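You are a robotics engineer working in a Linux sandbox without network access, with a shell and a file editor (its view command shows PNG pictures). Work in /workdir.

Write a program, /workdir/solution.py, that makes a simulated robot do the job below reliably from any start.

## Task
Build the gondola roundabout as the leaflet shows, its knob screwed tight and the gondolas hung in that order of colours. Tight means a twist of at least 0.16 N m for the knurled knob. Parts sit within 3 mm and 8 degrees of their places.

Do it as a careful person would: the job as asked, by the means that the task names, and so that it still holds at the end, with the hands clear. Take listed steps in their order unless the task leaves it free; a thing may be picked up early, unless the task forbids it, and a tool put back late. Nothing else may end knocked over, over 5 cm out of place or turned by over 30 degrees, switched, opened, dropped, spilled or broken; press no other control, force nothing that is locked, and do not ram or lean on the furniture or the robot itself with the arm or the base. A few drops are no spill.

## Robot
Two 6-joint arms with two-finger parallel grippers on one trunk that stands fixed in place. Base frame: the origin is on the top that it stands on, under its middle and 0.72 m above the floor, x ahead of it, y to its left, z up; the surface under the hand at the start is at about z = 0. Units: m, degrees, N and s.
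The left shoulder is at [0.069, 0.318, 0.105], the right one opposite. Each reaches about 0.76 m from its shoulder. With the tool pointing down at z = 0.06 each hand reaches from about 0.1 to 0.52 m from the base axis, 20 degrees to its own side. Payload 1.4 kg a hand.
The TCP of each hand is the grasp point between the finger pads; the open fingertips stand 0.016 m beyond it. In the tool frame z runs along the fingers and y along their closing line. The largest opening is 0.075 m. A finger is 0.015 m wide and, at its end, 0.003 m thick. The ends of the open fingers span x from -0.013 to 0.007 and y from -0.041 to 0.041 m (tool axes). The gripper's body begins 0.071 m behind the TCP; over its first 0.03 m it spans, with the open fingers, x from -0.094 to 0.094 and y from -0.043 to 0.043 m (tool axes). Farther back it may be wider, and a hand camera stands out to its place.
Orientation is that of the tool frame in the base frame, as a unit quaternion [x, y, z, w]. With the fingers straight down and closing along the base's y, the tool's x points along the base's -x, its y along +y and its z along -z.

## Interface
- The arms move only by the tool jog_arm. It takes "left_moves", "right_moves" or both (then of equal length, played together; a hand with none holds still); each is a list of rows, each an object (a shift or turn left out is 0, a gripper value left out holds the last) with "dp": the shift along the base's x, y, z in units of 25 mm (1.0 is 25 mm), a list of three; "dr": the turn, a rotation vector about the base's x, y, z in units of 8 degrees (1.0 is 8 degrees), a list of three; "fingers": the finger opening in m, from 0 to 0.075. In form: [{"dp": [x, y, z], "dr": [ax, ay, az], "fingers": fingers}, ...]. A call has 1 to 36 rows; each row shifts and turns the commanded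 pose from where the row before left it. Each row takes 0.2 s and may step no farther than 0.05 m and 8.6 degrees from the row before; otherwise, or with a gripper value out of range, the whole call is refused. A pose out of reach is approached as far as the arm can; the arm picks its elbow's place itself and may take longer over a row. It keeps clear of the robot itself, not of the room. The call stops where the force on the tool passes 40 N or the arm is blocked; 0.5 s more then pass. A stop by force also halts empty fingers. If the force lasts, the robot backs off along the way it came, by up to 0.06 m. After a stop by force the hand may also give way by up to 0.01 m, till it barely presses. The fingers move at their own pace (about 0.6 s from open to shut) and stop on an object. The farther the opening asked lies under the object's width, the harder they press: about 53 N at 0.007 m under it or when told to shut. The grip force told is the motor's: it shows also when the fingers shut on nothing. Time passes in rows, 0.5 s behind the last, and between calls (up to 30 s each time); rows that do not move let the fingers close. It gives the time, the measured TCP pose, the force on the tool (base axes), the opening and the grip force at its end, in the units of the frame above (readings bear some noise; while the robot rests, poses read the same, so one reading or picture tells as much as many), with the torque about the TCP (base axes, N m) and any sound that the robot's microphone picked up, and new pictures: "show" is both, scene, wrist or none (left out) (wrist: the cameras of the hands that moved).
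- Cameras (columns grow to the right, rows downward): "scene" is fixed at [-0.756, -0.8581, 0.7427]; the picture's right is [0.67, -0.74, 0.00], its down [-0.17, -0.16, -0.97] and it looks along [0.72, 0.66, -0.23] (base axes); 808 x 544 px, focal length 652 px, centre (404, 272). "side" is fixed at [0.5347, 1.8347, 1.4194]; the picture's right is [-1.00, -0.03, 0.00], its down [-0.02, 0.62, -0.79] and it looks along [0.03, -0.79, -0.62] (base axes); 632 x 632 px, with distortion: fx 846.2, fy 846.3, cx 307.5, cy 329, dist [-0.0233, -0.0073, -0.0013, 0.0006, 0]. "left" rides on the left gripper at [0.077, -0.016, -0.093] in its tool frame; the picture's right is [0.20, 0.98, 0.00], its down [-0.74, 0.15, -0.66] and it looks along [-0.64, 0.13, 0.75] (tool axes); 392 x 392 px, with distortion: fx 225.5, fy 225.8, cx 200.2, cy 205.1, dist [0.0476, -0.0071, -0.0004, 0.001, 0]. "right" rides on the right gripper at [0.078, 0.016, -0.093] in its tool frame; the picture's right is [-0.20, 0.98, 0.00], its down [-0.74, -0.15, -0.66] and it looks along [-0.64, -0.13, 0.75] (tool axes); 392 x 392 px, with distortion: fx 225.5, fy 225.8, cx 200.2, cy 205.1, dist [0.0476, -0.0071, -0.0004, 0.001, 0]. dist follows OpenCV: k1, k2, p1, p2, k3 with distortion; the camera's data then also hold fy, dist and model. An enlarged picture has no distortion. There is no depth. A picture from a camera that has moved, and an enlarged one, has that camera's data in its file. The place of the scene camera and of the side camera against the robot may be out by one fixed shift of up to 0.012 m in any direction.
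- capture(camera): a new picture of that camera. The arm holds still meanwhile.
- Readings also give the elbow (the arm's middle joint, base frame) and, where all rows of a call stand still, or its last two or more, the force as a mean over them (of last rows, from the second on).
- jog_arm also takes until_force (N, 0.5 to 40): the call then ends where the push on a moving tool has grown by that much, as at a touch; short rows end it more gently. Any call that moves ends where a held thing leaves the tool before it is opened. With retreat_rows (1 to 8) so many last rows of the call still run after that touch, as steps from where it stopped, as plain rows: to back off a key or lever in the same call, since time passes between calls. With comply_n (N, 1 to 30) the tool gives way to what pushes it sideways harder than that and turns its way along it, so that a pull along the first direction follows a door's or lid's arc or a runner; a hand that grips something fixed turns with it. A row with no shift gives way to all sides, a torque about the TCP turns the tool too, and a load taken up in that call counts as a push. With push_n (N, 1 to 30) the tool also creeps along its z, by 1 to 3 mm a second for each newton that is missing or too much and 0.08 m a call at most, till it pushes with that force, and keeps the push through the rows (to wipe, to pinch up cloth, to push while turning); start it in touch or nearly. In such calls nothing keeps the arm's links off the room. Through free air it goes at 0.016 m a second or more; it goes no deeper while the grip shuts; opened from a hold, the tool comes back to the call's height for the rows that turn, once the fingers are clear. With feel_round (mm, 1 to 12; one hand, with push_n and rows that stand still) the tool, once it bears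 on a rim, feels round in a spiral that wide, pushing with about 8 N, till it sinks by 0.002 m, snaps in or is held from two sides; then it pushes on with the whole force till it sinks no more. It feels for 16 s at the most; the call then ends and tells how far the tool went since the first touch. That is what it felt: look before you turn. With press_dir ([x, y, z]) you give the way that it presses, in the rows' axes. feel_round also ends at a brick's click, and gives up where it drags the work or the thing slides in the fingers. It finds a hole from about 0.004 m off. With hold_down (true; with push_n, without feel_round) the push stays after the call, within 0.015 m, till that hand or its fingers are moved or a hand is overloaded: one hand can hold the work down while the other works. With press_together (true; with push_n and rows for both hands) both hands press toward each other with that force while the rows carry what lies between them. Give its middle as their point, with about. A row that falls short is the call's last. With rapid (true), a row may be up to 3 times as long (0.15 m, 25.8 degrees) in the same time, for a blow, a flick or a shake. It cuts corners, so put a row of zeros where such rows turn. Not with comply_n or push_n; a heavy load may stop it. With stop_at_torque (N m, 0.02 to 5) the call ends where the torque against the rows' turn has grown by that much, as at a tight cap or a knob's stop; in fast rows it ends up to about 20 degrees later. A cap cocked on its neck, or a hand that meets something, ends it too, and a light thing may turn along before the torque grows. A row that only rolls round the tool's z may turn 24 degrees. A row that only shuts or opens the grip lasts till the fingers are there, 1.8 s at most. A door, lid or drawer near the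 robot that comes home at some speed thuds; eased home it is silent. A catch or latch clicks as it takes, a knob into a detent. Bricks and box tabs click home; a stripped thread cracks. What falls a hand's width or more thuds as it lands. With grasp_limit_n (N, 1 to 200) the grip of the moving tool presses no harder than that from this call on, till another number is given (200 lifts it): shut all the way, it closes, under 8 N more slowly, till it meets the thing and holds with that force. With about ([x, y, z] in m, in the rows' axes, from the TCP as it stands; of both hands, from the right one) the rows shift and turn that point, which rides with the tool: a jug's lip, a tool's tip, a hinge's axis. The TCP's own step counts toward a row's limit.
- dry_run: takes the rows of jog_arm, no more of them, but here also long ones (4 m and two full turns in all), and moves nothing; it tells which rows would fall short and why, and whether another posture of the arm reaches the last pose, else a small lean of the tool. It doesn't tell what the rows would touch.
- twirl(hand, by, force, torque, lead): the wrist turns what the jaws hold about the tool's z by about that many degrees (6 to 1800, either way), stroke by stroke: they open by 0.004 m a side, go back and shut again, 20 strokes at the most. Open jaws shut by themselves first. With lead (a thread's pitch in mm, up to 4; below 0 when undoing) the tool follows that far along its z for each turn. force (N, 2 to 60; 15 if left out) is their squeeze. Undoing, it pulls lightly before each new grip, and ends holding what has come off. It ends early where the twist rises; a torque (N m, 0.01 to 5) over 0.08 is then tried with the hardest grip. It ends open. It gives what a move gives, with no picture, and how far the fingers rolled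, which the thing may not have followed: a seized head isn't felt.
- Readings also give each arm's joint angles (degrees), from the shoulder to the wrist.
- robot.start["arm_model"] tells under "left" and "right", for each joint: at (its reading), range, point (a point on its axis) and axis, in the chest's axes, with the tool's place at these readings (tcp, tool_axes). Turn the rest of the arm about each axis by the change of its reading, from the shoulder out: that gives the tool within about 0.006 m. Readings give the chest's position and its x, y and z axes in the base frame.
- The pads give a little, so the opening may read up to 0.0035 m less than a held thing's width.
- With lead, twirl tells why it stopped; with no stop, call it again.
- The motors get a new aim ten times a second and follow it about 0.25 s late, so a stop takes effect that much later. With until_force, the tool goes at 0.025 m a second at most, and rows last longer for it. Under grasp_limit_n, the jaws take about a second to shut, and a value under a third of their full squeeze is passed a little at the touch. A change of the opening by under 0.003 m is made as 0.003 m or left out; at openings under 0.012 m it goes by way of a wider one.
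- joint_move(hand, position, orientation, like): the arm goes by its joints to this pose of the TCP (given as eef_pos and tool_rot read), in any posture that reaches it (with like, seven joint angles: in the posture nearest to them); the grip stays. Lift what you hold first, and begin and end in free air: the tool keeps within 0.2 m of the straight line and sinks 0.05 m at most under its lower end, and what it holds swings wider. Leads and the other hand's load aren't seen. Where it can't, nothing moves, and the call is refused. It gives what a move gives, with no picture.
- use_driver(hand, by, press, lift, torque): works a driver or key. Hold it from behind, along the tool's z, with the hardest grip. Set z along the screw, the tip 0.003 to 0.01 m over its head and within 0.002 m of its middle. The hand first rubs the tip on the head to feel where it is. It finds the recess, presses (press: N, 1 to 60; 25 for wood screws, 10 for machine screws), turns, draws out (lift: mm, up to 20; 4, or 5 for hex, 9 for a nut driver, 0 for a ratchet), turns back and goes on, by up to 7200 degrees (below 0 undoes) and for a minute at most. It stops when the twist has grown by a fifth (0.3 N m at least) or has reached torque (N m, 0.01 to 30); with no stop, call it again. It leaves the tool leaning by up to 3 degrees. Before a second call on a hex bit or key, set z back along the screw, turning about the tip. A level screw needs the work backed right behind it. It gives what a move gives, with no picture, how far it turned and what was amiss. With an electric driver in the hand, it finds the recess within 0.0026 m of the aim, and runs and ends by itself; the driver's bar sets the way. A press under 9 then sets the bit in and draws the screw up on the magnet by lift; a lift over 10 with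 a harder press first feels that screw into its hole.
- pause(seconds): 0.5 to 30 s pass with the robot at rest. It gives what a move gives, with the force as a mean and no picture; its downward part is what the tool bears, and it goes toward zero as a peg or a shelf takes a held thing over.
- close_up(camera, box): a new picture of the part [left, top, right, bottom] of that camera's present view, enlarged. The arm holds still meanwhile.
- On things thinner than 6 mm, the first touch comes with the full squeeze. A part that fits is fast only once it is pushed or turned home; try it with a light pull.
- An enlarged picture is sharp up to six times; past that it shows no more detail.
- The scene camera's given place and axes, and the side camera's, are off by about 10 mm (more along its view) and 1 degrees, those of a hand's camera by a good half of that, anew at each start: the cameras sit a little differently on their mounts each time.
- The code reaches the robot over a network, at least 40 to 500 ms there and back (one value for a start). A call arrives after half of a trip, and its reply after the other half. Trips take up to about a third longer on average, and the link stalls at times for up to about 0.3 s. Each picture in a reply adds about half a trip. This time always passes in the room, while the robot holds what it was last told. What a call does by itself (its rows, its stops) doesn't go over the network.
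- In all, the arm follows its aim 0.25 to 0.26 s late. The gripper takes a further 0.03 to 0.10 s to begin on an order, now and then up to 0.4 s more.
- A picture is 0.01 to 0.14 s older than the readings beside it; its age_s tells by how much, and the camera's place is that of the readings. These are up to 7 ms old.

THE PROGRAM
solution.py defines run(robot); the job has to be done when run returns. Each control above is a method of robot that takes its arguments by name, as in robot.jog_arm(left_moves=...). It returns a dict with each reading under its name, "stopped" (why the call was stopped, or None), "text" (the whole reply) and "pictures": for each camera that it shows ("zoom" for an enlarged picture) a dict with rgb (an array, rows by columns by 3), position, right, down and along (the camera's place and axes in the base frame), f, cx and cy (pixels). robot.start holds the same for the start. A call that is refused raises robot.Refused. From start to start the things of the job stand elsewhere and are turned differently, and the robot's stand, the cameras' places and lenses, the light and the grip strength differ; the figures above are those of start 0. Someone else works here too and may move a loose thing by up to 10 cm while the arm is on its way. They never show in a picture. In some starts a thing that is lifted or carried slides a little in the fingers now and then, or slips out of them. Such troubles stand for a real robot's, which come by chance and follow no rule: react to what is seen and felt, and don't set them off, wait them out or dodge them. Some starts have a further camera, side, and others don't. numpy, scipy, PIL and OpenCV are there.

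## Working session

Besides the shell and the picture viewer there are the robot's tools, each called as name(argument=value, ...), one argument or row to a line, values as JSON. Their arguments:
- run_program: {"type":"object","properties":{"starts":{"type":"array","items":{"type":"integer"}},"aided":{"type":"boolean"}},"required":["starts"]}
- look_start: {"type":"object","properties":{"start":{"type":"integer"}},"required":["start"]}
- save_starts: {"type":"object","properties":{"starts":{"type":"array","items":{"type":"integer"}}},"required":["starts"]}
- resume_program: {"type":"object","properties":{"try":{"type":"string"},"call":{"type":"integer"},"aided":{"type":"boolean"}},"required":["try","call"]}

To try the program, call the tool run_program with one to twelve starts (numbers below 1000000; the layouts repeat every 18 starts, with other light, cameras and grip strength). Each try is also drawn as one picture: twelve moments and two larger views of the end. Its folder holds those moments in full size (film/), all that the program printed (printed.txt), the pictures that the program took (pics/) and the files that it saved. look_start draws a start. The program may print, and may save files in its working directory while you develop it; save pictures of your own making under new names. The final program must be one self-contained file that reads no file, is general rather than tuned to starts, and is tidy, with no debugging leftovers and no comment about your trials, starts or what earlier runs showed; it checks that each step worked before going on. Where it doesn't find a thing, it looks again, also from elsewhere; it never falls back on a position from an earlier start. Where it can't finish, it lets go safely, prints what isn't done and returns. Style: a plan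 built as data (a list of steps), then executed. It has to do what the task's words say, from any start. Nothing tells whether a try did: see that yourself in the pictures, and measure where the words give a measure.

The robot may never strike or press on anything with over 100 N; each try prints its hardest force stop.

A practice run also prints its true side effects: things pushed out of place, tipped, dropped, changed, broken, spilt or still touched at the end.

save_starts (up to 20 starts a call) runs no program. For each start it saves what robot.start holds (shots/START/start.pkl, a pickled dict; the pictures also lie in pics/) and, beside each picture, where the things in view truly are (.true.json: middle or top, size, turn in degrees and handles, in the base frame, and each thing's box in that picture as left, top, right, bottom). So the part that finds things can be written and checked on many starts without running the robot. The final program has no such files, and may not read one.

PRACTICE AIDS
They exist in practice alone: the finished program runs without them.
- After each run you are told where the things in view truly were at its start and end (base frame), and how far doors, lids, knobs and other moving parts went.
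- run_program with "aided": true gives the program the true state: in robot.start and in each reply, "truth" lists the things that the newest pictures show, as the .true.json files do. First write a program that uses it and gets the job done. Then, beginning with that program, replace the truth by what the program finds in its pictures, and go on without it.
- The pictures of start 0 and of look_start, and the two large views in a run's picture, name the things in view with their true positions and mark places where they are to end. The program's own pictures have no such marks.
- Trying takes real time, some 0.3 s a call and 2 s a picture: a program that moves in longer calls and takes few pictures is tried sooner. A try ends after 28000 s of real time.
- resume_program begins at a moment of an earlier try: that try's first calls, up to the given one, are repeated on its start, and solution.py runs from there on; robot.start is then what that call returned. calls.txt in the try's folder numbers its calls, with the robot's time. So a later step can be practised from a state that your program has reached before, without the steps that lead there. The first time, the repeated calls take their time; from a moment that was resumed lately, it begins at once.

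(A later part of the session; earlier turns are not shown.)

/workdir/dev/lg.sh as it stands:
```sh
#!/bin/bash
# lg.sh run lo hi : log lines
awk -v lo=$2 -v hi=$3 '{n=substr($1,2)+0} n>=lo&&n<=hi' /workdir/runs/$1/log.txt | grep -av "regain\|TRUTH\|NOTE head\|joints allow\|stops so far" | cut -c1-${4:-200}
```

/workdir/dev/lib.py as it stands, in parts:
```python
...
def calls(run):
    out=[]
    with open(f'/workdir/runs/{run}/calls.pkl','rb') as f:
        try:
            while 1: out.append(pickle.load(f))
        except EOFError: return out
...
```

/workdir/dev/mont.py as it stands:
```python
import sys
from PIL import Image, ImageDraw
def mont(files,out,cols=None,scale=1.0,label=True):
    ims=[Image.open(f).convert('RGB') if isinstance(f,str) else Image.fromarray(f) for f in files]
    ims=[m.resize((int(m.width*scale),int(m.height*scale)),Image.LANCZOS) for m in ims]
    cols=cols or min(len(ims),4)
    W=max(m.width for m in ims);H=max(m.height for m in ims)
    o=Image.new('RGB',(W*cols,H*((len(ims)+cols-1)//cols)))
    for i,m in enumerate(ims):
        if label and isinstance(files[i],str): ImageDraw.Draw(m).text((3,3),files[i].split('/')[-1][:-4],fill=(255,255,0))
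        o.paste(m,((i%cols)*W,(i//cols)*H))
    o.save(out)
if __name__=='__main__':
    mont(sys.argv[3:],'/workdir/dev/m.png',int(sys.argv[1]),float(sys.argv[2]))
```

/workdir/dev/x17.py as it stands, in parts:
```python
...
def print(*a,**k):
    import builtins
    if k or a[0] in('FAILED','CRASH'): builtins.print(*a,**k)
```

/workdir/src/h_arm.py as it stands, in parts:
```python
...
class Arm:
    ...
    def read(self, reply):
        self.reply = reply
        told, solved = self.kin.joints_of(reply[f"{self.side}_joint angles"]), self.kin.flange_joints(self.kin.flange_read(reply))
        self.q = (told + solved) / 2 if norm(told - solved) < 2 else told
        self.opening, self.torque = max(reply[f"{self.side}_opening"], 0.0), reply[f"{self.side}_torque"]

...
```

```bash
cd /workdir; grep -a "\] carry" runs/045_start155/log.txt | grep -av "carry fir" | cut -c1-170 | head -40; bash dev/lg.sh 045_start155 920 1127 160 | grep -a "carry\|gripped\|TROUBLE\|=====" | head -30
```

```text
[153 t387 c27] carry blue flag left grip 0 tilt 18 cost 1.268 0.492 (array([0.181, 0.116, 0.018]), array([ 0.004, -0.001,  1.   ]))
[197 t467 c29] carry red flag left grip 0 tilt 6 cost 2.277 0.82 (array([0.182, 0.272, 0.018]), array([ 0.004, -0.001,  1.   ]))
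[338 t794 c91] carry purple gondola left grip 0 tilt 30 cost 4.792 0.402 (array([0.26 , 0.   , 0.009]), array([0., 0., 1.]))
[424 t1015 c138] carry purple gondola right grip 0 tilt 42 cost 4.721 0.357 (array([0.26 , 0.   , 0.009]), array([0., 0., 1.]))
[442 t1072 c157] carry purple gondola right grip 0 tilt 42 cost 4.722 0.357 (array([0.26 , 0.   , 0.009]), array([0., 0., 1.]))
[462 t1120 c176] carry purple gondola right grip 0 tilt 42 cost 4.722 0.357 (array([0.26 , 0.   , 0.009]), array([0., 0., 1.]))
[478 t1164 c196] carry purple gondola right grip 0 tilt 42 cost 4.721 0.357 (array([0.26 , 0.   , 0.009]), array([0., 0., 1.]))
[493 t1205 c215] carry purple gondola right grip 0 tilt 42 cost 4.721 0.357 (array([0.26 , 0.   , 0.009]), array([0., 0., 1.]))
[511 t1251 c235] carry purple gondola right grip 0 tilt 42 cost 4.722 0.357 (array([0.26 , 0.   , 0.009]), array([0., 0., 1.]))
[528 t1296 c255] carry purple gondola right grip 0 tilt 42 cost 4.722 0.357 (array([0.26 , 0.   , 0.009]), array([0., 0., 1.]))
[623 t1534 c287] carry purple gondola left grip 0 tilt 30 cost 4.787 0.396 (array([0.26 , 0.   , 0.009]), array([0., 0., 1.]))
[640 t1588 c306] carry purple gondola left grip 0 tilt 30 cost 4.77 0.38 (array([0.26 , 0.   , 0.009]), array([0., 0., 1.]))
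[654 t1629 c323] carry purple gondola left grip 0 tilt 30 cost 4.77 0.38 (array([0.26 , 0.   , 0.009]), array([0., 0., 1.]))
[672 t1672 c342] carry purple gondola left grip 0 tilt 30 cost 4.77 0.38 (array([0.26 , 0.   , 0.009]), array([0., 0., 1.]))
[686 t1712 c359] carry purple gondola left grip 0 tilt 30 cost 4.77 0.38 (array([0.26 , 0.   , 0.009]), array([0., 0., 1.]))
[703 t1754 c376] carry purple gondola left grip 0 tilt 30 cost 4.77 0.379 (array([0.26 , 0.   , 0.009]), array([0., 0., 1.]))
[718 t1792 c392] carry purple gondola left grip 0 tilt 30 cost 4.77 0.38 (array([0.26 , 0.   , 0.009]), array([0., 0., 1.]))
[812 t2016 c419] carry purple gondola right grip 0 tilt 18 cost 4.852 0.425 (array([0.26 , 0.   , 0.009]), array([0., 0., 1.]))
[828 t2066 c436] carry purple gondola right grip 0 tilt 18 cost 4.852 0.425 (array([0.26 , 0.   , 0.009]), array([0., 0., 1.]))
[843 t2105 c451] carry purple gondola right grip 0 tilt 18 cost 4.852 0.425 (array([0.26 , 0.   , 0.009]), array([0., 0., 1.]))
[858 t2143 c468] carry purple gondola right grip 0 tilt 18 cost 4.852 0.425 (array([0.26 , 0.   , 0.009]), array([0., 0., 1.]))
[874 t2183 c485] carry purple gondola right grip 0 tilt 18 cost 4.852 0.425 (array([0.26 , 0.   , 0.009]), array([0., 0., 1.]))
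[889 t2222 c503] carry purple gondola right grip 0 tilt 18 cost 4.852 0.425 (array([0.26 , 0.   , 0.009]), array([0., 0., 1.]))
[904 t2263 c522] carry purple gondola right grip 0 tilt 18 cost 4.852 0.425 (array([0.26 , 0.   , 0.009]), array([0., 0., 1.]))
[996 t2479 c558] carry purple gondola right grip 0 tilt 60 cost 4.977 0.494 (array([0.35 , 0.   , 0.009]), array([0., 0., 1.]))
[1072 t2679 c587] carry purple gondola left grip 0 tilt 48 cost 5.039 0.572 (array([0.35 , 0.   , 0.009]), array([0., 0., 1.]))
[1127 t2808 c595] carry house left grip 0 tilt 42 cost 1.533 0.849 (array([0.26 , 0.193, 0.15 ]), array([ 0.001, -0.006,  1.   ]))
[1167 t2883 c598] carry roof left grip 0 tilt 30 cost 3.034 1.14 (array([0.26 , 0.193, 0.15 ]), array([ 0.001, -0.006,  1.   ]))
[1206 t2959 c600] carry long sleeve left grip 0 tilt 30 cost 3.993 2.068 (array([0.26 , 0.193, 0.15 ]), array([ 0.001, -0.006,  1.   ]))
[1240 t3024 c602] carry short sleeve left grip 0 tilt 48 cost 3.173 0.992 (array([0.26 , 0.193, 0.15 ]), array([ 0.001, -0.006,  1.   ]))
[1280 t3104 c604] carry ring right grip 0 tilt -12 cost 11.574 2.242 (array([0.25 , 0.01 , 0.009]), array([0., 0., 1.]))
[1296 t3143 c605] carry ring left grip 0 tilt 36 cost 3.336 1.837 (array([0.26 , 0.193, 0.15 ]), array([ 0.001, -0.006,  1.   ]))
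[1333 t3208 c607] carry wheel right grip 0 tilt 18 cost 8.116 0.871 (array([ 0.19 , -0.05 ,  0.009]), array([0., 0., 1.]))
[1350 t3244 c608] carry wheel left grip 0 tilt 36 cost 2.509 0.763 (array([0.26 , 0.193, 0.15 ]), array([ 0.001, -0.006,  1.   ]))
[1394 t3329 c612] carry knob right grip 0 tilt -6 cost 11.291 2.312 (array([0.25 , 0.01 , 0.009]), array([0., 0., 1.]))
[1413 t3373 c614] carry knob left grip 0 tilt 36 cost 3.075 1.586 (array([0.26 , 0.192, 0.183]), array([ 0.001, -0.006,  1.   ]))
[1747 t4085 c627] carry blue gondola left grip 0 tilt 30 cost 2.517 0.396 (array([0.258, 0.116, 0.099]), array([0.003, 0.002, 1.   ]))
[1798 t4174 c633] carry yellow gondola left grip 0 tilt 42 cost 3.799 0.458 (array([0.192, 0.161, 0.097]), array([ 0.003, -0.056,  0.998]))
[1839 t4250 c638] carry red gondola left grip 0 tilt 30 cost 2.88 0.511 (array([0.196, 0.236, 0.099]), array([-0.017, -0.043,  0.999]))
[1887 t4340 c652] carry purple gondola left grip 0 tilt 24 cost 3.72 0.496 (array([0.263, 0.271, 0.101]), array([-0.031, -0.028,  0.999]))
[920 t2305 c522] TROUBLE the fir 2 could not be brought to its place
[920 t2305 c522] ===== Plug(name='fir 2', socket='far right') 3
[996 t2479 c538] carry fir 2 left grip 0 tilt -66 cost 20.342 1.794 (array([ 0.197, -0.089,  0.03 ]), array([-0.489,  0.847, -0.208]))
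[996 t2479 c544] carry fir 2 left grip 0 tilt -78 cost 29.018 1.851 (array([ 0.209, -0.043,  0.03 ]), array([-0.847, -0.489, -0.208]))
[996 t2479 c549] carry fir 2 left grip 0 tilt -66 cost 20.342 1.794 (array([ 0.197, -0.089,  0.03 ]), array([-0.489,  0.847, -0.208]))
[996 t2479 c556] carry fir 2 left grip 0 tilt -78 cost 29.018 1.851 (array([ 0.209, -0.043,  0.03 ]), array([-0.847, -0.489, -0.208]))
[996 t2479 c558] carry purple gondola right grip 0 tilt 60 cost 4.977 0.494 (array([0.35 , 0.   , 0.009]), array([0., 0., 1.]))
[1005 t2526 c558] gripped 0.014 0.016 43.3 [-0.41, 0.42, 0.51] mm [0.04, 0.27, 0.41] deg
[1007 t2528 c558] TROUBLE the purple gondola slipped out of the right hand
[1007 t2528 c558] ===== Plug(name='fir 2', socket='far right') 4
[1072 t2679 c567] carry fir 2 left grip 1 tilt -54 cost 16.779 5.536 (array([0.337, 0.115, 0.017]), array([ 0.001, -0.006,  1.   ]))
[1072 t2679 c574] carry fir 2 left grip 0 tilt -78 cost 28.585 1.577 (array([ 0.209, -0.043,  0.03 ]), array([-0.847, -0.489, -0.208]))
[1072 t2679 c578] carry fir 2 left grip 1 tilt -54 cost 16.779 5.536 (array([0.337, 0.115, 0.017]), array([ 0.001, -0.006,  1.   ]))
[1072 t2679 c585] carry fir 2 left grip 0 tilt -78 cost 28.585 1.577 (array([ 0.209, -0.043,  0.03 ]), array([-0.847, -0.489, -0.208]))
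[1072 t2679 c587] carry purple gondola left grip 0 tilt 48 cost 5.039 0.572 (array([0.35 , 0.   , 0.009]), array([0., 0., 1.]))
[1081 t2722 c588] gripped 0.014 0.016 46.3 [-0.43, 0.38, -0.12] mm [-0.02, 0.24, -0.21] deg
[1088 t2735 c593] carry fir 2 left grip 1 tilt -54 cost 16.779 5.536 (array([0.337, 0.115, 0.017]), array([ 0.001, -0.006,  1.   ]))
[1096 t2755 c593] gripped 0.023 0.025 47.4 [-0.25, 0.11, 0.83] mm [0.19, -0.14, 0.02] deg
[1127 t2808 c595] ===== SlideOnMast(name='house', height=21, yaw=0) 0
[1127 t2808 c595] carry house left grip 0 tilt 42 cost 1.533 0.849 (array([0.26 , 0.193, 0.15 ]), array([ 0.001, -0.006,  1.   ]))
```

```bash
cd /workdir; cat dev/t71.py; cat dev/lib.py | head -70; sed -n 146,225p src/d_parts.py
```

```text
# t71.py run lo hi side : readings
from lib import *
run,lo,hi,side=sys.argv[1],int(sys.argv[2]),int(sys.argv[3]),sys.argv[4]
for n,fn,k,r,aims in calls(run):
    if lo<=n<=hi and side+'_eef_pos' in r and (side+'_moves' in k or k.get('hand')==side):
        rows=k.get(side+'_moves',[])
        print(n,fn[:5],len(rows),rows and rows[-1].get('fingers'),np.round(r[side+'_eef_pos'],4),r[side+'_contact_force'],r[side+'_torque'],r[side+'_opening'],r[side+'_gripper_force'])
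import glob,pickle,sys,os,json,time
os.environ.setdefault('OPENBLAS_NUM_THREADS','1')
sys.path.insert(0,'/workdir/dev')
for _f in sorted(glob.glob('/workdir/src/*.py')): exec(compile(open(_f).read(),_f,'exec'),globals())
for _f in ('keys','harness'): exec(compile(open(f'/workdir/dev/{_f}.py').read(),f'/workdir/dev/{_f}.py','exec'),globals())
from mont import mont
def load_survey(run):
    s=int(run.split('start')[-1]); st=pickle.load(open(f'/workdir/shots/{s}/start.pkl','rb'))
    kins={h:Kinematics(h,st) for h in ('left','right')}
    D=[pickle.load(open(f,'rb')) for f in sorted(glob.glob(run+'/c[lr]*.pkl'))]
    for h,k in kins.items():
        Ms=[inverse(pose_of(d[h+'_eef_pos'],Rotation.from_quat(d[h+'_tool_rot']).as_rotvec(degrees=True)))@camera_pose(d['pic']) for d in D if d['cam']==h]
        k.told_mount=moved(k.told_mount,*np.median([difference(k.told_mount,m) for m in Ms],0));k.set_calibration(np.zeros(20));k.camera_in_tool=k.told_mount
    V=[View(d['pic'],kins[d['cam']],d[d['cam']+'_opening']) for d in D]
    for v in V: v.hide_own_gripper(.012)
    T={}
    for d in D:
        for t in d['truth'] or []: T[(t['name'],tuple(np.round(t['centre'],2)))]=t
    return kins,V,list(T.values())
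def draw(v,items,S=2,n=500):
    im=cv2.resize(v.rgb,None,fx=S,fy=S,interpolation=cv2.INTER_CUBIC)
    for sh,pose in items:
        m=edge_marks(v,sh,pose,n)
        for p in m[1][v.shows(m[1])&(v.depth(apply(pose,m[0]))>.02)]:
            u,w=((p+.5)*S-.5).round().astype(int);im[w,u]=(0,255,255)
    return im
def basecal(s):
    kins,V,T=load_survey(f'/workdir/runs/008_start{s}')
    pose,found=locate_base(V,.009);base=Thing('base',KINDS['base'],pose)
    calibrate(list(kins.values()),[(base,e) for e in found],4)
    for tol in (.003,.001,.0002):
        S=[(base,find_edges(v,base.kind.shape,base.pose,tol,count=500).weigh(base.pose)) for v in V];S=[x for x in S if len(x[1].points)>50]
        calibrate(list(kins.values()),S,2)
    return kins,V,T,base
def ortho(V,frame,z=0,xr=(-.35,.45),yr=(-.85,.7),res=.001):
    G=np.stack(np.meshgrid(np.arange(xr[1],xr[0],-res),np.arange(yr[1],yr[0],-res),z,indexing='ij'),-1)[:,:,0];X=apply(frame,G)
    best=np.zeros(X.shape[:2]);im=np.zeros(X.shape,np.uint8)
    for v in V:
        p=v.project(X);r=X-v.pose[:3,3];w=v.shows(p)*(v.depth(X)>.6*norm(r))*(-unit(r)[...,2]);m=w>best;im[m]=sample(v.rgb,p)[m];best=np.maximum(best,w)
    for x in np.arange(np.ceil(xr[0]*10+.01)/10,xr[1],.1):
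        u=int(round((xr[1]-x)/res));im[u,::4]=255;cv2.putText(im,'%.1f'%x,(0,u),0,.4,(255,255,0))
    for y in np.arange(np.ceil(yr[0]*10+.01)/10,yr[1],.1):
        u=int(round((yr[1]-y)/res));im[::4,u]=255;cv2.putText(im,'%.1f'%y,(u,10),0,.4,(255,255,0))
    return im
def truth(s):
    T={}
    for f in glob.glob(f'/workdir/shots/{s%18}/pics/*.true.json'):
        for t in json.load(open(f))['things']: T[(t['name'],tuple(np.round(t['centre'],2)))]=t
    return list(T.values())
TN={'roundabout base':'base','toy fir':'fir','red slalom flag':'red flag','blue slalom flag':'blue flag','station house':'house','station roof':'roof','long mast sleeve':'long sleeve','short mast sleeve':'short sleeve','bearing ring':'ring','lift wheel':'wheel'}
def true_things(s):
    out=[]
    for t in truth(s):
        n=TN.get(t['name'],t['name'])
        if n in KINDS and t['tilt']<2: out.append(Thing(n,KINDS[n],upright([*t['centre'][:2],t['foot_top_z'][0]],t['yaw']+(0 if n=='wheel' else 90))))
    return out
def cal_errors(V,s):
    E={'left':[],'right':[]};TT=true_things(s)
    for t in TT:
        if t.name in('base','wheel'):continue
        for v in best_views(V,t.middle,.03,6):
            sc,P=best_slide([v],t.kind.shape,[t.pose],level_shifts(.02,.001)@v.pose[:3,:3].T,[(o.kind.shape,o.pose) for o in TT if o is not t])
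            if sc>.45:E[v.kin.side].append(norm(P[:3,3]-t.pose[:3,3])*1000)
    return {h:np.percentile(e,[50,90,100]).round(1).tolist() for h,e in E.items() if e}
def survey(s):
    return load(sorted(glob.glob(f'/workdir/runs/01[567]_start{s}/survey.pkl'))[-1])
def crop(v,items,centre,radius,size=200,n=260):
    c=v.project(centre);h=radius*v.scale(centre);S=size/(2*h)
    M=np.array([[S,0,size/2-.5-S*c[0]],[0,S,size/2-.5-S*c[1]]]);im=cv2.warpAffine(v.rgb,M,(size,size),flags=cv2.INTER_CUBIC)
    for sh,pose in items:

def tube_kind(radius, height, colour, grip):
    return Kind(Shape(tube(radius, height, colour)), colour, [drum(radius, 0, height)], radius, height,
                lying=(90, radius), grips=((grip, 2 * radius),), reversible=True,
                likely=0.34 if height > 25 else LIKELY, sure=0.6 if radius > 20 else 0.47)


def roof_kind():
    profile = [(4.7, 0), (29, 0), (29, 3), (12, 12), (12, 21.2), (11.2, 22), (5.5, 22), (4.7, 21.2, "any"), (4.7, 0)]
    return Kind(Shape(lathe(profile, "brown")), "brown", [drum(29, 0, 6), drum(22, 0, 10), drum(12, 0, 22)],
                29, 22, grips=((20.5, 24),))


def knob_kind():
    profile = [(0, 0, "any"), (4, 0, "red"), (14.8, 0), (14.8, 12), (13.8, 12.3), (11.8, 18), (0, 18.5)]
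    return Kind(Shape(lathe(profile, "red", play=0.25)), "red", [drum(15, 0, 18)], 15, 18,
                lying=(90, 14.5), grips=((11, 29.5),))


FLAG_THICKNESS = 9


def flag_kind(colour):
    faces = lathe([(0, 0), (3.2, 0), (4, 0.8), (4, 63.3), (3.3, 64), (0, 64)], "wood", sides=16)
    faces += block((-4.4, 4.4), (-12.9, 12.9), (42, 61.6), colour)
    return Kind(Shape(faces, 180), colour, [drum(4, 0, 64), box((-4.5, 4.5), (-13, 13), (42, 62))], 13, 64,
                lying=(90, 4.3), grips=((54, 26), (20, 8)), steady=False, play=10)


def fir_kind():
    profile = [(0, 0), (3.2, 0), (4, 0.8), (4, 22, "green"), (11.5, 22), (11.5, 27.5), (15, 29.3), (10, 40),
               (12.5, 41.4), (7.2, 52.8), (8.9, 53.5), (3, 69), (0, 69)]
    return Kind(Shape(lathe(profile, "wood", play=0.2, sides=20)), "green",
                [drum(4, 0, 22), drum(15, 22, 32), drum(12.5, 32, 53), drum(9, 53, 69)], 15, 69,
                lying=(102, 21), grips=((31, 30), (43.5, 25), (11, 8)), steady=False, play=10)


def gondola_kind(colour):
    body = [(0, 0), (13, 0), (16.8, 4.7), (17.5, 16, "dark"), (17.5, 26, colour), (16.5, 30), (14.3, 34), (0, 39)]
    head = [(0, 60), (7, 60), (7.8, 60.8), (7.8, 73.2), (7, 74), (0, 74)]
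    faces = (lathe(body, colour, play=1.2, sides=20) + lathe([(2.5, 38), (2.5, 60)], "steel", sides=12)
             + lathe(head, colour, sides=20))
    return Kind(Shape(faces), colour, [drum(17.5, 0, 38), drum(2.4, 38, 60), drum(7.8, 60, 74)], 17, 74,
                lying=(90, 17), grips=((71.5, 15.6), (20, 36), (66, 15.6)), play=6)


KINDS = {  # the most telling ones first
    "tray": tray_kind(),
    "leaflet": leaflet_kind(),
    "base": base_kind(),
    **{f"{colour} gondola": gondola_kind(colour)
       for colour in ("blue", "yellow", "red", "purple", "orange", "green")},
    "wheel": wheel_kind(),
    "fir": fir_kind(),
    "knob": knob_kind(),
    "short sleeve": tube_kind(10, 24, "red", 17),
    **{f"{colour} flag": flag_kind(colour) for colour in ("blue", "red")},
    "roof": roof_kind(),
    "house": tube_kind(26, 30, "cream", 22),
    "long sleeve": tube_kind(12, 36, "wood", 28),
    "ring": tube_kind(13, 9, "brass", 10),
}


@dataclass(eq=False)
class Thing:
    name: str
    kind: Kind
    pose: np.ndarray = None   # None while it is in a hand or has not been found
    on: "Thing" = None        # what carries it, once it is fitted

    @property
    def middle(self):
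        return apply(self.pose, self.kind.shape.middle)

    @property
    def solids(self):
        return [solid.at(self.pose) for solid in self.kind.solids]
```

```bash
cd /workdir; cat > dev/t78.py <<'E'
# openings while held: ratio of least opening to the opening at the grip
from lib import *
import re
for d in sorted(glob.glob('/workdir/runs/04[0125]_start*')):
    run=d.split('/')[-1]
    L=open(d+'/log.txt',errors='ignore').read().split('\n')
    grips=[(int(l[1:].split()[0]),float(l.split('gripped')[1].split()[1])) for l in L if '] gripped' in l]
    C={n:(fn,k,r) for n,fn,k,r,a in calls(run)}
    for n,w in grips:
        fn,k,r=C[n];side='left' if 'left_moves' in k else 'right';o0=r[side+'_opening'];os_=[];nopic=0
        for m in range(n+1,n+200):
            if m not in C:break
            fn,k,r=C[m];rows=k.get(side+'_moves',[])
            if rows and rows[-1].get('fingers',0)>0:break
            if side+'_opening' not in r: nopic+=1;continue
            os_.append(r[side+'_opening'])
            if os_[-1]<.003 or 'left the tool' in str(r.get('stopped')):break
        if os_ and min(os_)<.9*o0:print(run,n,w,o0,nopic,sorted(set(np.round(np.array(os_)*1000).astype(int).tolist()),reverse=True))
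E
time python dev/t78.py
```

```text
040_start58 168 0.026 0.025 0 [0]
040_start60 622 0.03 0.0248 2 [25, 24, 0]
040_start64 505 0.03 0.0282 0 [28, 0]
041_start100 362 0.03 0.0282 0 [29, 28, 0]
041_start100 459 0.008 0.0068 0 [7, 6, 0]
041_start103 905 0.052 0.0504 0 [50, 0]
041_start103 2499 0.036 0.0333 0 [33, 0]
041_start104 1712 0.016 0.0139 0 [16, 0]
041_start105 2200 0.016 0.0143 0 [14, 0]
041_start112 441 0.052 0.0499 0 [50, 0]
042_start126 395 0.024 0.0227 0 [0]
042_start126 470 0.024 0.022 0 [22, 0]
042_start127 1099 0.016 0.0139 0 [14, 0]
042_start127 1308 0.016 0.0143 0 [14, 0]
042_start127 1439 0.016 0.0143 0 [0]
045_start149 220 0.009 0.0084 0 [8, 0]
045_start149 760 0.02 0.0184 0 [18, 0]
045_start150 647 0.03 0.0299 8 [27, 26, 0]
045_start151 1259 0.016 0.0144 0 [14, 0]
045_start153 913 0.036 0.0329 0 [33, 0]
045_start155 245 0.03 0.0279 0 [0]
045_start155 1005 0.016 0.0141 0 [0]
045_start157 319 0.052 0.0504 6 [50, 7]
real	0m6.482s
user	0m6.032s
sys	0m0.161s
```

```bash
cd /workdir; for r in runs/045_*; do echo "== $r $(tail -1 $r/log.txt | cut -c1-30) strokes $(grep -ac '] stroke' $r/log.txt) wrings $(grep -ac '] wring' $r/log.txt)"; grep -a '] wring' $r/log.txt | tail -1 | cut -c1-120; grep -ah "TROUBLE\|RETRY" $r/log.txt | cut -c1-100 | head -6; done
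```

```text
== runs/045_start148 [1408 t2922 c154] maxrss 258 strokes 87 wrings 3
[967 t2033 c86] wring [-1.84, -1.37, 0.04] [0.02, -0.11, 0.31] 0.05 27.9
== runs/045_start149 [1877 t4484 c331] maxrss 268 strokes 87 wrings 24
[1394 t3385 c251] wring [-0.31, -1.51, 0.01] [0.06, -0.03, 0.43] 0.05 33.2
[224 t578 c44] TROUBLE the red flag slipped out of the left hand
[765 t1935 c217] TROUBLE the short sleeve slipped out of the left hand
[1624 t3872 c286] TROUBLE the orange gondola is not where it should be
== runs/045_start150 [1543 t3209 c172] maxrss 273 strokes 90 wrings 10
[1105 t2406 c114] wring [0.57, -1.16, 0.74] [-0.03, 0.06, 0.32] 0.05 34.5
[675 t1343 c60] RETRY the knob slipped out of the left hand
[675 t1343 c60] TROUBLE the knob slipped out of the left hand
== runs/045_start151 [1488 t2997 c136] maxrss 258 strokes 88 wrings 16
[943 t1966 c67] wring [0.4, -1.3, 1.25] [-0.01, 0.03, 0.31] 0.05 31.0
[1263 t2528 c106] TROUBLE the green gondola slipped out of the left hand
== runs/045_start152 [1309 t2458 c119] maxrss 257 strokes 87 wrings 5
[869 t1719 c62] wring [-1.14, -1.83, 0.18] [0.17, -0.11, 0.34] 0.05 30.1
== runs/045_start153 [1326 t2442 c127] maxrss 268 strokes 88 wrings 9
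[864 t1642 c62] wring [-0.4, -0.72, 0.08] [-0.01, 0.01, 0.33] 0.06 35.0
[919 t1751 c71] TROUBLE the blue gondola slipped out of the left hand
== runs/045_start154 [1326 t2337 c141] maxrss 256 strokes 87 wrings 8
[880 t1645 c73] wring [-1.97, -0.47, 0.12] [-0.04, -0.07, 0.32] 0.05 28.9
== runs/045_start155 [2092 t4744 c684] maxrss 267 strokes 87 wrings 11
[1704 t3997 c620] wring [0.13, -0.82, 0.25] [-0.13, 0.04, 0.33] 0.06 33.9
[247 t582 c33] TROUBLE the fir 1 slipped out of the left hand
[543 t1338 c255] TROUBLE the fir 2 could not be brought to its place
[732 t1829 c392] TROUBLE the fir 2 could not be brought to its place
[920 t2305 c522] TROUBLE the fir 2 could not be brought to its place
[1007 t2528 c558] TROUBLE the purple gondola slipped out of the right hand
== runs/045_start156 [1243 t2284 c116] maxrss 260 strokes 88 wrings 2
[868 t1672 c61] wring [-2.04, -0.94, 0.37] [0.01, -0.04, 0.38] 0.05 30.1
== runs/045_start157 [731 t1588 c84] maxrss 260 strokes 0 wrings 0
[336 t652 c56] RETRY the house slipped out of the left hand
[336 t652 c56] TROUBLE the house slipped out of the left hand
[347 t679 c57] TROUBLE the left arm was stopped: stopped in row 29 (left hand): the held thing left 
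[423 t866 c62] TROUBLE the base was not found
[497 t1032 c68] TROUBLE the base was not found
[573 t1218 c73] TROUBLE the base was not found
```

```bash
cd /workdir; bash dev/lg.sh 045_start150 630 680 200; python dev/t71.py 045_start150 640 676 left; grep -ah -A12 "carry knob" runs/04[25]_*/log.txt | grep -a "gripped" | cut -c1-110
```

```text
[631 t1260 c58] inspect wheel 0.689 0.79 1.425 [-0. -0.  0.] [np.float64(-0.45), np.float64(-0.96)]
[631 t1260 c58]   off [-0.396  0.149 -1.199] [-0.108 -0.119  0.183]
[631 t1260 c58] ===== StartOnThread(name='knob', height=174.5, yaw=0) 0
[631 t1260 c58] carry knob left grip 0 tilt 48 cost 4.62 3.436 (array([0.37 , 0.291, 0.183]), array([ 0.005, -0.001,  1.   ]))
[638 t1280 c58] sight knob 0.38 0.409 0.906 1.062 [-1.7, 0.74, -0.9] mm [-0.09, 0.04, -0.0] deg
[639 t1283 c58] down [0.24, -1.5, 3.92] mm [-0.51, 0.12, -0.09] deg 0.041
[646 t1294 c59] closing 0.03 6.8
[647 t1295 c59] closing 0.03 55.5
[647 t1295 c59] gripped 0.03 0.03 55.5 [1.71, -2.57, 3.26] mm [-1.01, -0.33, 0.12] deg
[656 t1318 c59] measure [(0.31, 0.3, 0.4), (0.48, 0.48, 0.47)] [-5.79, 1.57, -0.76] mm [8.49, 2.79, 0.22] deg [[1.5, 1.7, 0.6], [0.1, -0.4, 1.3]] [ 0.  0. -0.]
[656 t1318 c59]   miss [-2.358  0.697 14.5  ] 8.855
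[659 t1321 c59] measure [(0.7, 0.65, 0.45)] [0.2, 1.08, 0.88] mm [5.82, -4.21, -0.02] deg [[-0.0, -0.1, -0.3], [-0.1, 0.8, -0.2]] [-0.  0.  0.]
[659 t1321 c59]   miss [-0.135  0.888  0.484] 7.175
[668 t1332 c59] measure [(0.71, 0.68, 0.46)] [0.04, 0.52, -0.19] mm [0.27, 1.21, -0.02] deg [[0.0, -0.1, -0.3], [-0.0, 0.4, 0.0]] [-0. -0. -0.]
[668 t1332 c59]   miss [0.448 0.09  0.395] 1.223
[672 t1336 c60] measure [(0.74, 0.73, 0.38)] [-2.21, -0.69, -1.69] mm [-1.5, 0.96, 0.03] deg [[0.1, 0.1, -0.3], [-0.0, -0.3, -0.8]] [-0.  0. -0.]
[672 t1336 c60] entered [-0.678 -0.106 -2.964] [-0.37, -0.06, 2.56] [-0.01, 0.02, -0.01]
[673 t1339 c60] low [-1.17, -0.29, 0.59] mm [0.09, 0.08, 74.84] deg [0.43, 0.06, 2.02] [-0.04, 0.07, 0.01]
[674 t1342 c60] NOTE stopped stopped in row 7 (left hand): the held thing left the tool; the commanded pose is now the measured one
[674 t1342 c60] lost stopped in row 7 (left hand): the held thing left the tool; the commanded pose is now the measured one 0.0 [0.38  0.289 0.21 ]
[675 t1343 c60] RETRY the knob slipped out of the left hand
[675 t1343 c60] TROUBLE the knob slipped out of the left hand
[675 t1343 c60] ===== StartOnThread(name='knob', height=174.5, yaw=0) 1
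640 jog_a 3 None [ 0.228 -0.267  0.023] [0.3, -1.1, 0.7] [0.01, 0.0, -0.02] 0.0401 0.1
641 jog_a 3 None [ 0.227 -0.267  0.023] [0.4, -1.6, 0.8] [0.01, 0.01, -0.02] 0.0401 0.2
642 jog_a 3 None [ 0.228 -0.267  0.023] [-0.2, -0.3, 1.8] [0.01, 0.0, 0.02] 0.0401 0.0
643 jog_a 3 None [ 0.228 -0.267  0.023] [0.4, -1.7, 0.8] [0.05, -0.01, -0.02] 0.0401 0.1
644 jog_a 3 None [ 0.227 -0.268  0.022] [0.5, 0.1, 1.8] [0.03, -0.04, 0.0] 0.0401 0.1
645 jog_a 3 None [ 0.229 -0.268  0.022] [-0.5, -0.8, 2.1] [0.0, -0.1, -0.01] 0.0401 0.1
646 jog_a 1 0.0 [ 0.229 -0.268  0.022] [-0.5, 0.0, 1.6] [-0.01, -0.04, 0.01] 0.0304 6.8
647 jog_a 1 0.0 [ 0.229 -0.268  0.022] [0.0, 0.1, -0.4] [-0.02, -0.04, 0.03] 0.0299 55.5
648 jog_a 6 None [ 0.227 -0.266  0.052] [-0.4, 1.0, -1.5] [-0.03, 0.0, -0.01] 0.0265 58.4
649 joint 0 [] [ 0.227 -0.265  0.052] [-0.8, 0.5, 0.2] [-0.03, -0.02, -0.02] 0.0265 58.3
650 jog_a 29 None [0.383 0.234 0.231] [0.1, -1.4, 0.7] [0.02, -0.03, -0.02] 0.0265 57.7
651 jog_a 7 None [0.363 0.296 0.219] [0.7, -0.5, 0.9] [0.03, -0.04, -0.03] 0.0265 58.1
657 jog_a 7 None [0.365 0.297 0.203] [0.9, 0.4, 1.9] [0.02, 0.02, -0.02] 0.0264 57.1
660 jog_a 6 None [0.364 0.298 0.2  ] [-0.9, 0.4, -1.1] [0.04, -0.05, 0.01] 0.0264 57.8
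661 jog_a 3 None [0.366 0.297 0.203] [1.1, 0.5, -0.7] [-0.01, 0.0, -0.01] 0.0264 57.6
662 jog_a 3 None [0.365 0.298 0.199] [0.0, 0.3, 0.0] [0.01, 0.02, -0.02] 0.0264 56.9
663 jog_a 3 None [0.365 0.298 0.201] [1.2, 0.4, 0.1] [0.02, 0.01, 0.04] 0.0264 57.4
664 jog_a 3 None [0.366 0.299 0.201] [0.9, -0.2, -0.6] [0.02, 0.01, 0.03] 0.0264 56.5
665 jog_a 3 None [0.364 0.297 0.2  ] [-0.1, -0.7, 0.1] [-0.01, -0.01, 0.0] 0.0264 56.8
666 jog_a 3 None [0.366 0.298 0.203] [-0.5, 0.0, -0.6] [-0.01, -0.04, 0.04] 0.0264 56.5
669 jog_a 1 0.0 [0.366 0.298 0.203] [0.3, 0.2, 0.4] [-0.01, -0.01, 0.01] 0.027 9.6
670 jog_a 7 None [0.367 0.298 0.196] [-0.5, -0.6, 2.1] [-0.01, 0.02, -0.01] 0.0257 5.2
673 jog_a 4 None [0.367 0.297 0.197] [0.4, -0.4, 2.3] [-0.04, 0.07, 0.01] 0.0255 3.9
674 jog_a 12 None [0.378 0.289 0.202] [-1.5, -0.3, 0.4] [-0.02, 0.01, 0.01] 0.0 3.5
675 joint 0 [] [0.378 0.289 0.202] [-0.3, -0.5, -0.2] [0.02, 0.02, -0.03] 0.0 3.1
676 jog_a 10 None [0.363 0.294 0.216] [0.3, 0.6, -2.0] [0.01, -0.05, -0.02] 0.0 3.6
[586 t1018 c46] gripped 0.029 0.03 50.1 [-1.08, 1.53, 0.18] mm [0.14, -0.08, 0.08] deg
[603 t1054 c47] gripped 0.028 0.03 50.0 [-0.44, -0.07, 0.2] mm [0.26, -0.35, 0.1] deg
[632 t1373 c61] gripped 0.029 0.03 58.2 [0.83, -0.44, 0.38] mm [-0.8, 0.5, -0.32] deg
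[674 t1251 c51] gripped 0.028 0.03 54.1 [0.66, -0.25, 0.87] mm [-0.65, -0.16, -0.07] deg
[715 t1508 c56] gripped 0.028 0.03 53.1 [-0.11, 0.12, 0.44] mm [0.35, 0.17, 0.0] deg
[656 t1108 c55] gripped 0.028 0.03 59.5 [0.09, 0.46, 0.39] mm [0.29, -0.05, -0.22] deg
[677 t1150 c57] gripped 0.028 0.03 58.2 [0.29, -0.02, -0.73] mm [0.19, -0.52, 0.31] deg
[623 t1273 c48] gripped 0.029 0.03 49.9 [0.02, 0.75, 2.26] mm [0.21, -0.04, -0.09] deg
[640 t1312 c49] gripped 0.029 0.03 50.2 [0.56, 0.81, 0.26] mm [0.47, -0.16, 0.2] deg
[732 t1404 c85] gripped 0.029 0.03 58.8 [1.54, -0.34, -0.06] mm [-0.22, -0.17, -0.1] deg
[751 t1440 c86] gripped 0.029 0.03 59.1 [0.64, 0.17, -0.7] mm [0.11, 0.1, 0.17] deg
[602 t1063 c53] gripped 0.028 0.03 51.4 [0.38, 0.07, -0.08] mm [0.13, 0.09, 0.19] deg
[671 t1245 c64] gripped 0.029 0.03 52.2 [0.0, 0.15, 0.16] mm [-0.01, 0.05, -0.09] deg
[691 t1286 c66] gripped 0.029 0.03 52.0 [0.07, -0.26, -0.07] mm [-0.07, 0.11, -0.08] deg
[674 t1357 c78] gripped 0.028 0.03 46.3 [-0.49, 0.07, 0.03] mm [-0.19, 0.38, 0.1] deg
[693 t1404 c79] gripped 0.028 0.03 46.1 [-0.85, -0.77, -0.05] mm [-0.07, -0.04, 0.03] deg
[1066 t2593 c242] gripped 0.028 0.03 56.5 [1.73, -0.9, -0.25] mm [-0.23, -0.47, 0.2] deg
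[1086 t2639 c243] gripped 0.028 0.03 54.8 [-0.04, -0.02, 0.23] mm [-0.31, 0.06, 0.01] deg
[647 t1295 c59] gripped 0.03 0.03 55.5 [1.71, -2.57, 3.26] mm [-1.01, -0.33, 0.12] deg
[637 t1249 c59] gripped 0.028 0.03 46.3 [0.19, 0.21, 0.25] mm [-0.11, -0.05, 0.16] deg
[655 t1292 c60] gripped 0.028 0.03 46.8 [-1.01, -0.58, -0.42] mm [0.28, -0.23, 0.08] deg
[599 t1129 c55] gripped 0.029 0.03 48.9 [0.29, 0.42, 0.62] mm [-0.07, 0.54, -0.16] deg
[573 t1010 c55] gripped 0.029 0.03 57.3 [-0.53, -0.91, 2.56] mm [-0.3, 0.05, 0.0] deg
[590 t1036 c66] gripped 0.029 0.03 60.1 [0.71, -0.58, -0.01] mm [-0.62, 0.0, -0.17] deg
[609 t1075 c67] gripped 0.029 0.03 58.7 [0.17, -0.18, 0.1] mm [-0.32, 0.05, -0.18] deg
[1404 t3351 c612] gripped 0.029 0.03 49.3 [0.96, -0.56, 0.22] mm [-0.23, -0.19, 0.04] deg
[1424 t3398 c614] gripped 0.029 0.03 47.7 [0.28, -1.02, 0.01] mm [-0.26, -0.09, -0.2] deg
[573 t1063 c53] gripped 0.029 0.03 47.1 [-0.64, -0.04, -0.64] mm [-0.38, 0.54, 0.18] deg
[592 t1104 c54] gripped 0.029 0.03 46.5 [0.27, 0.17, 0.23] mm [-0.02, 0.33, 0.03] deg
```

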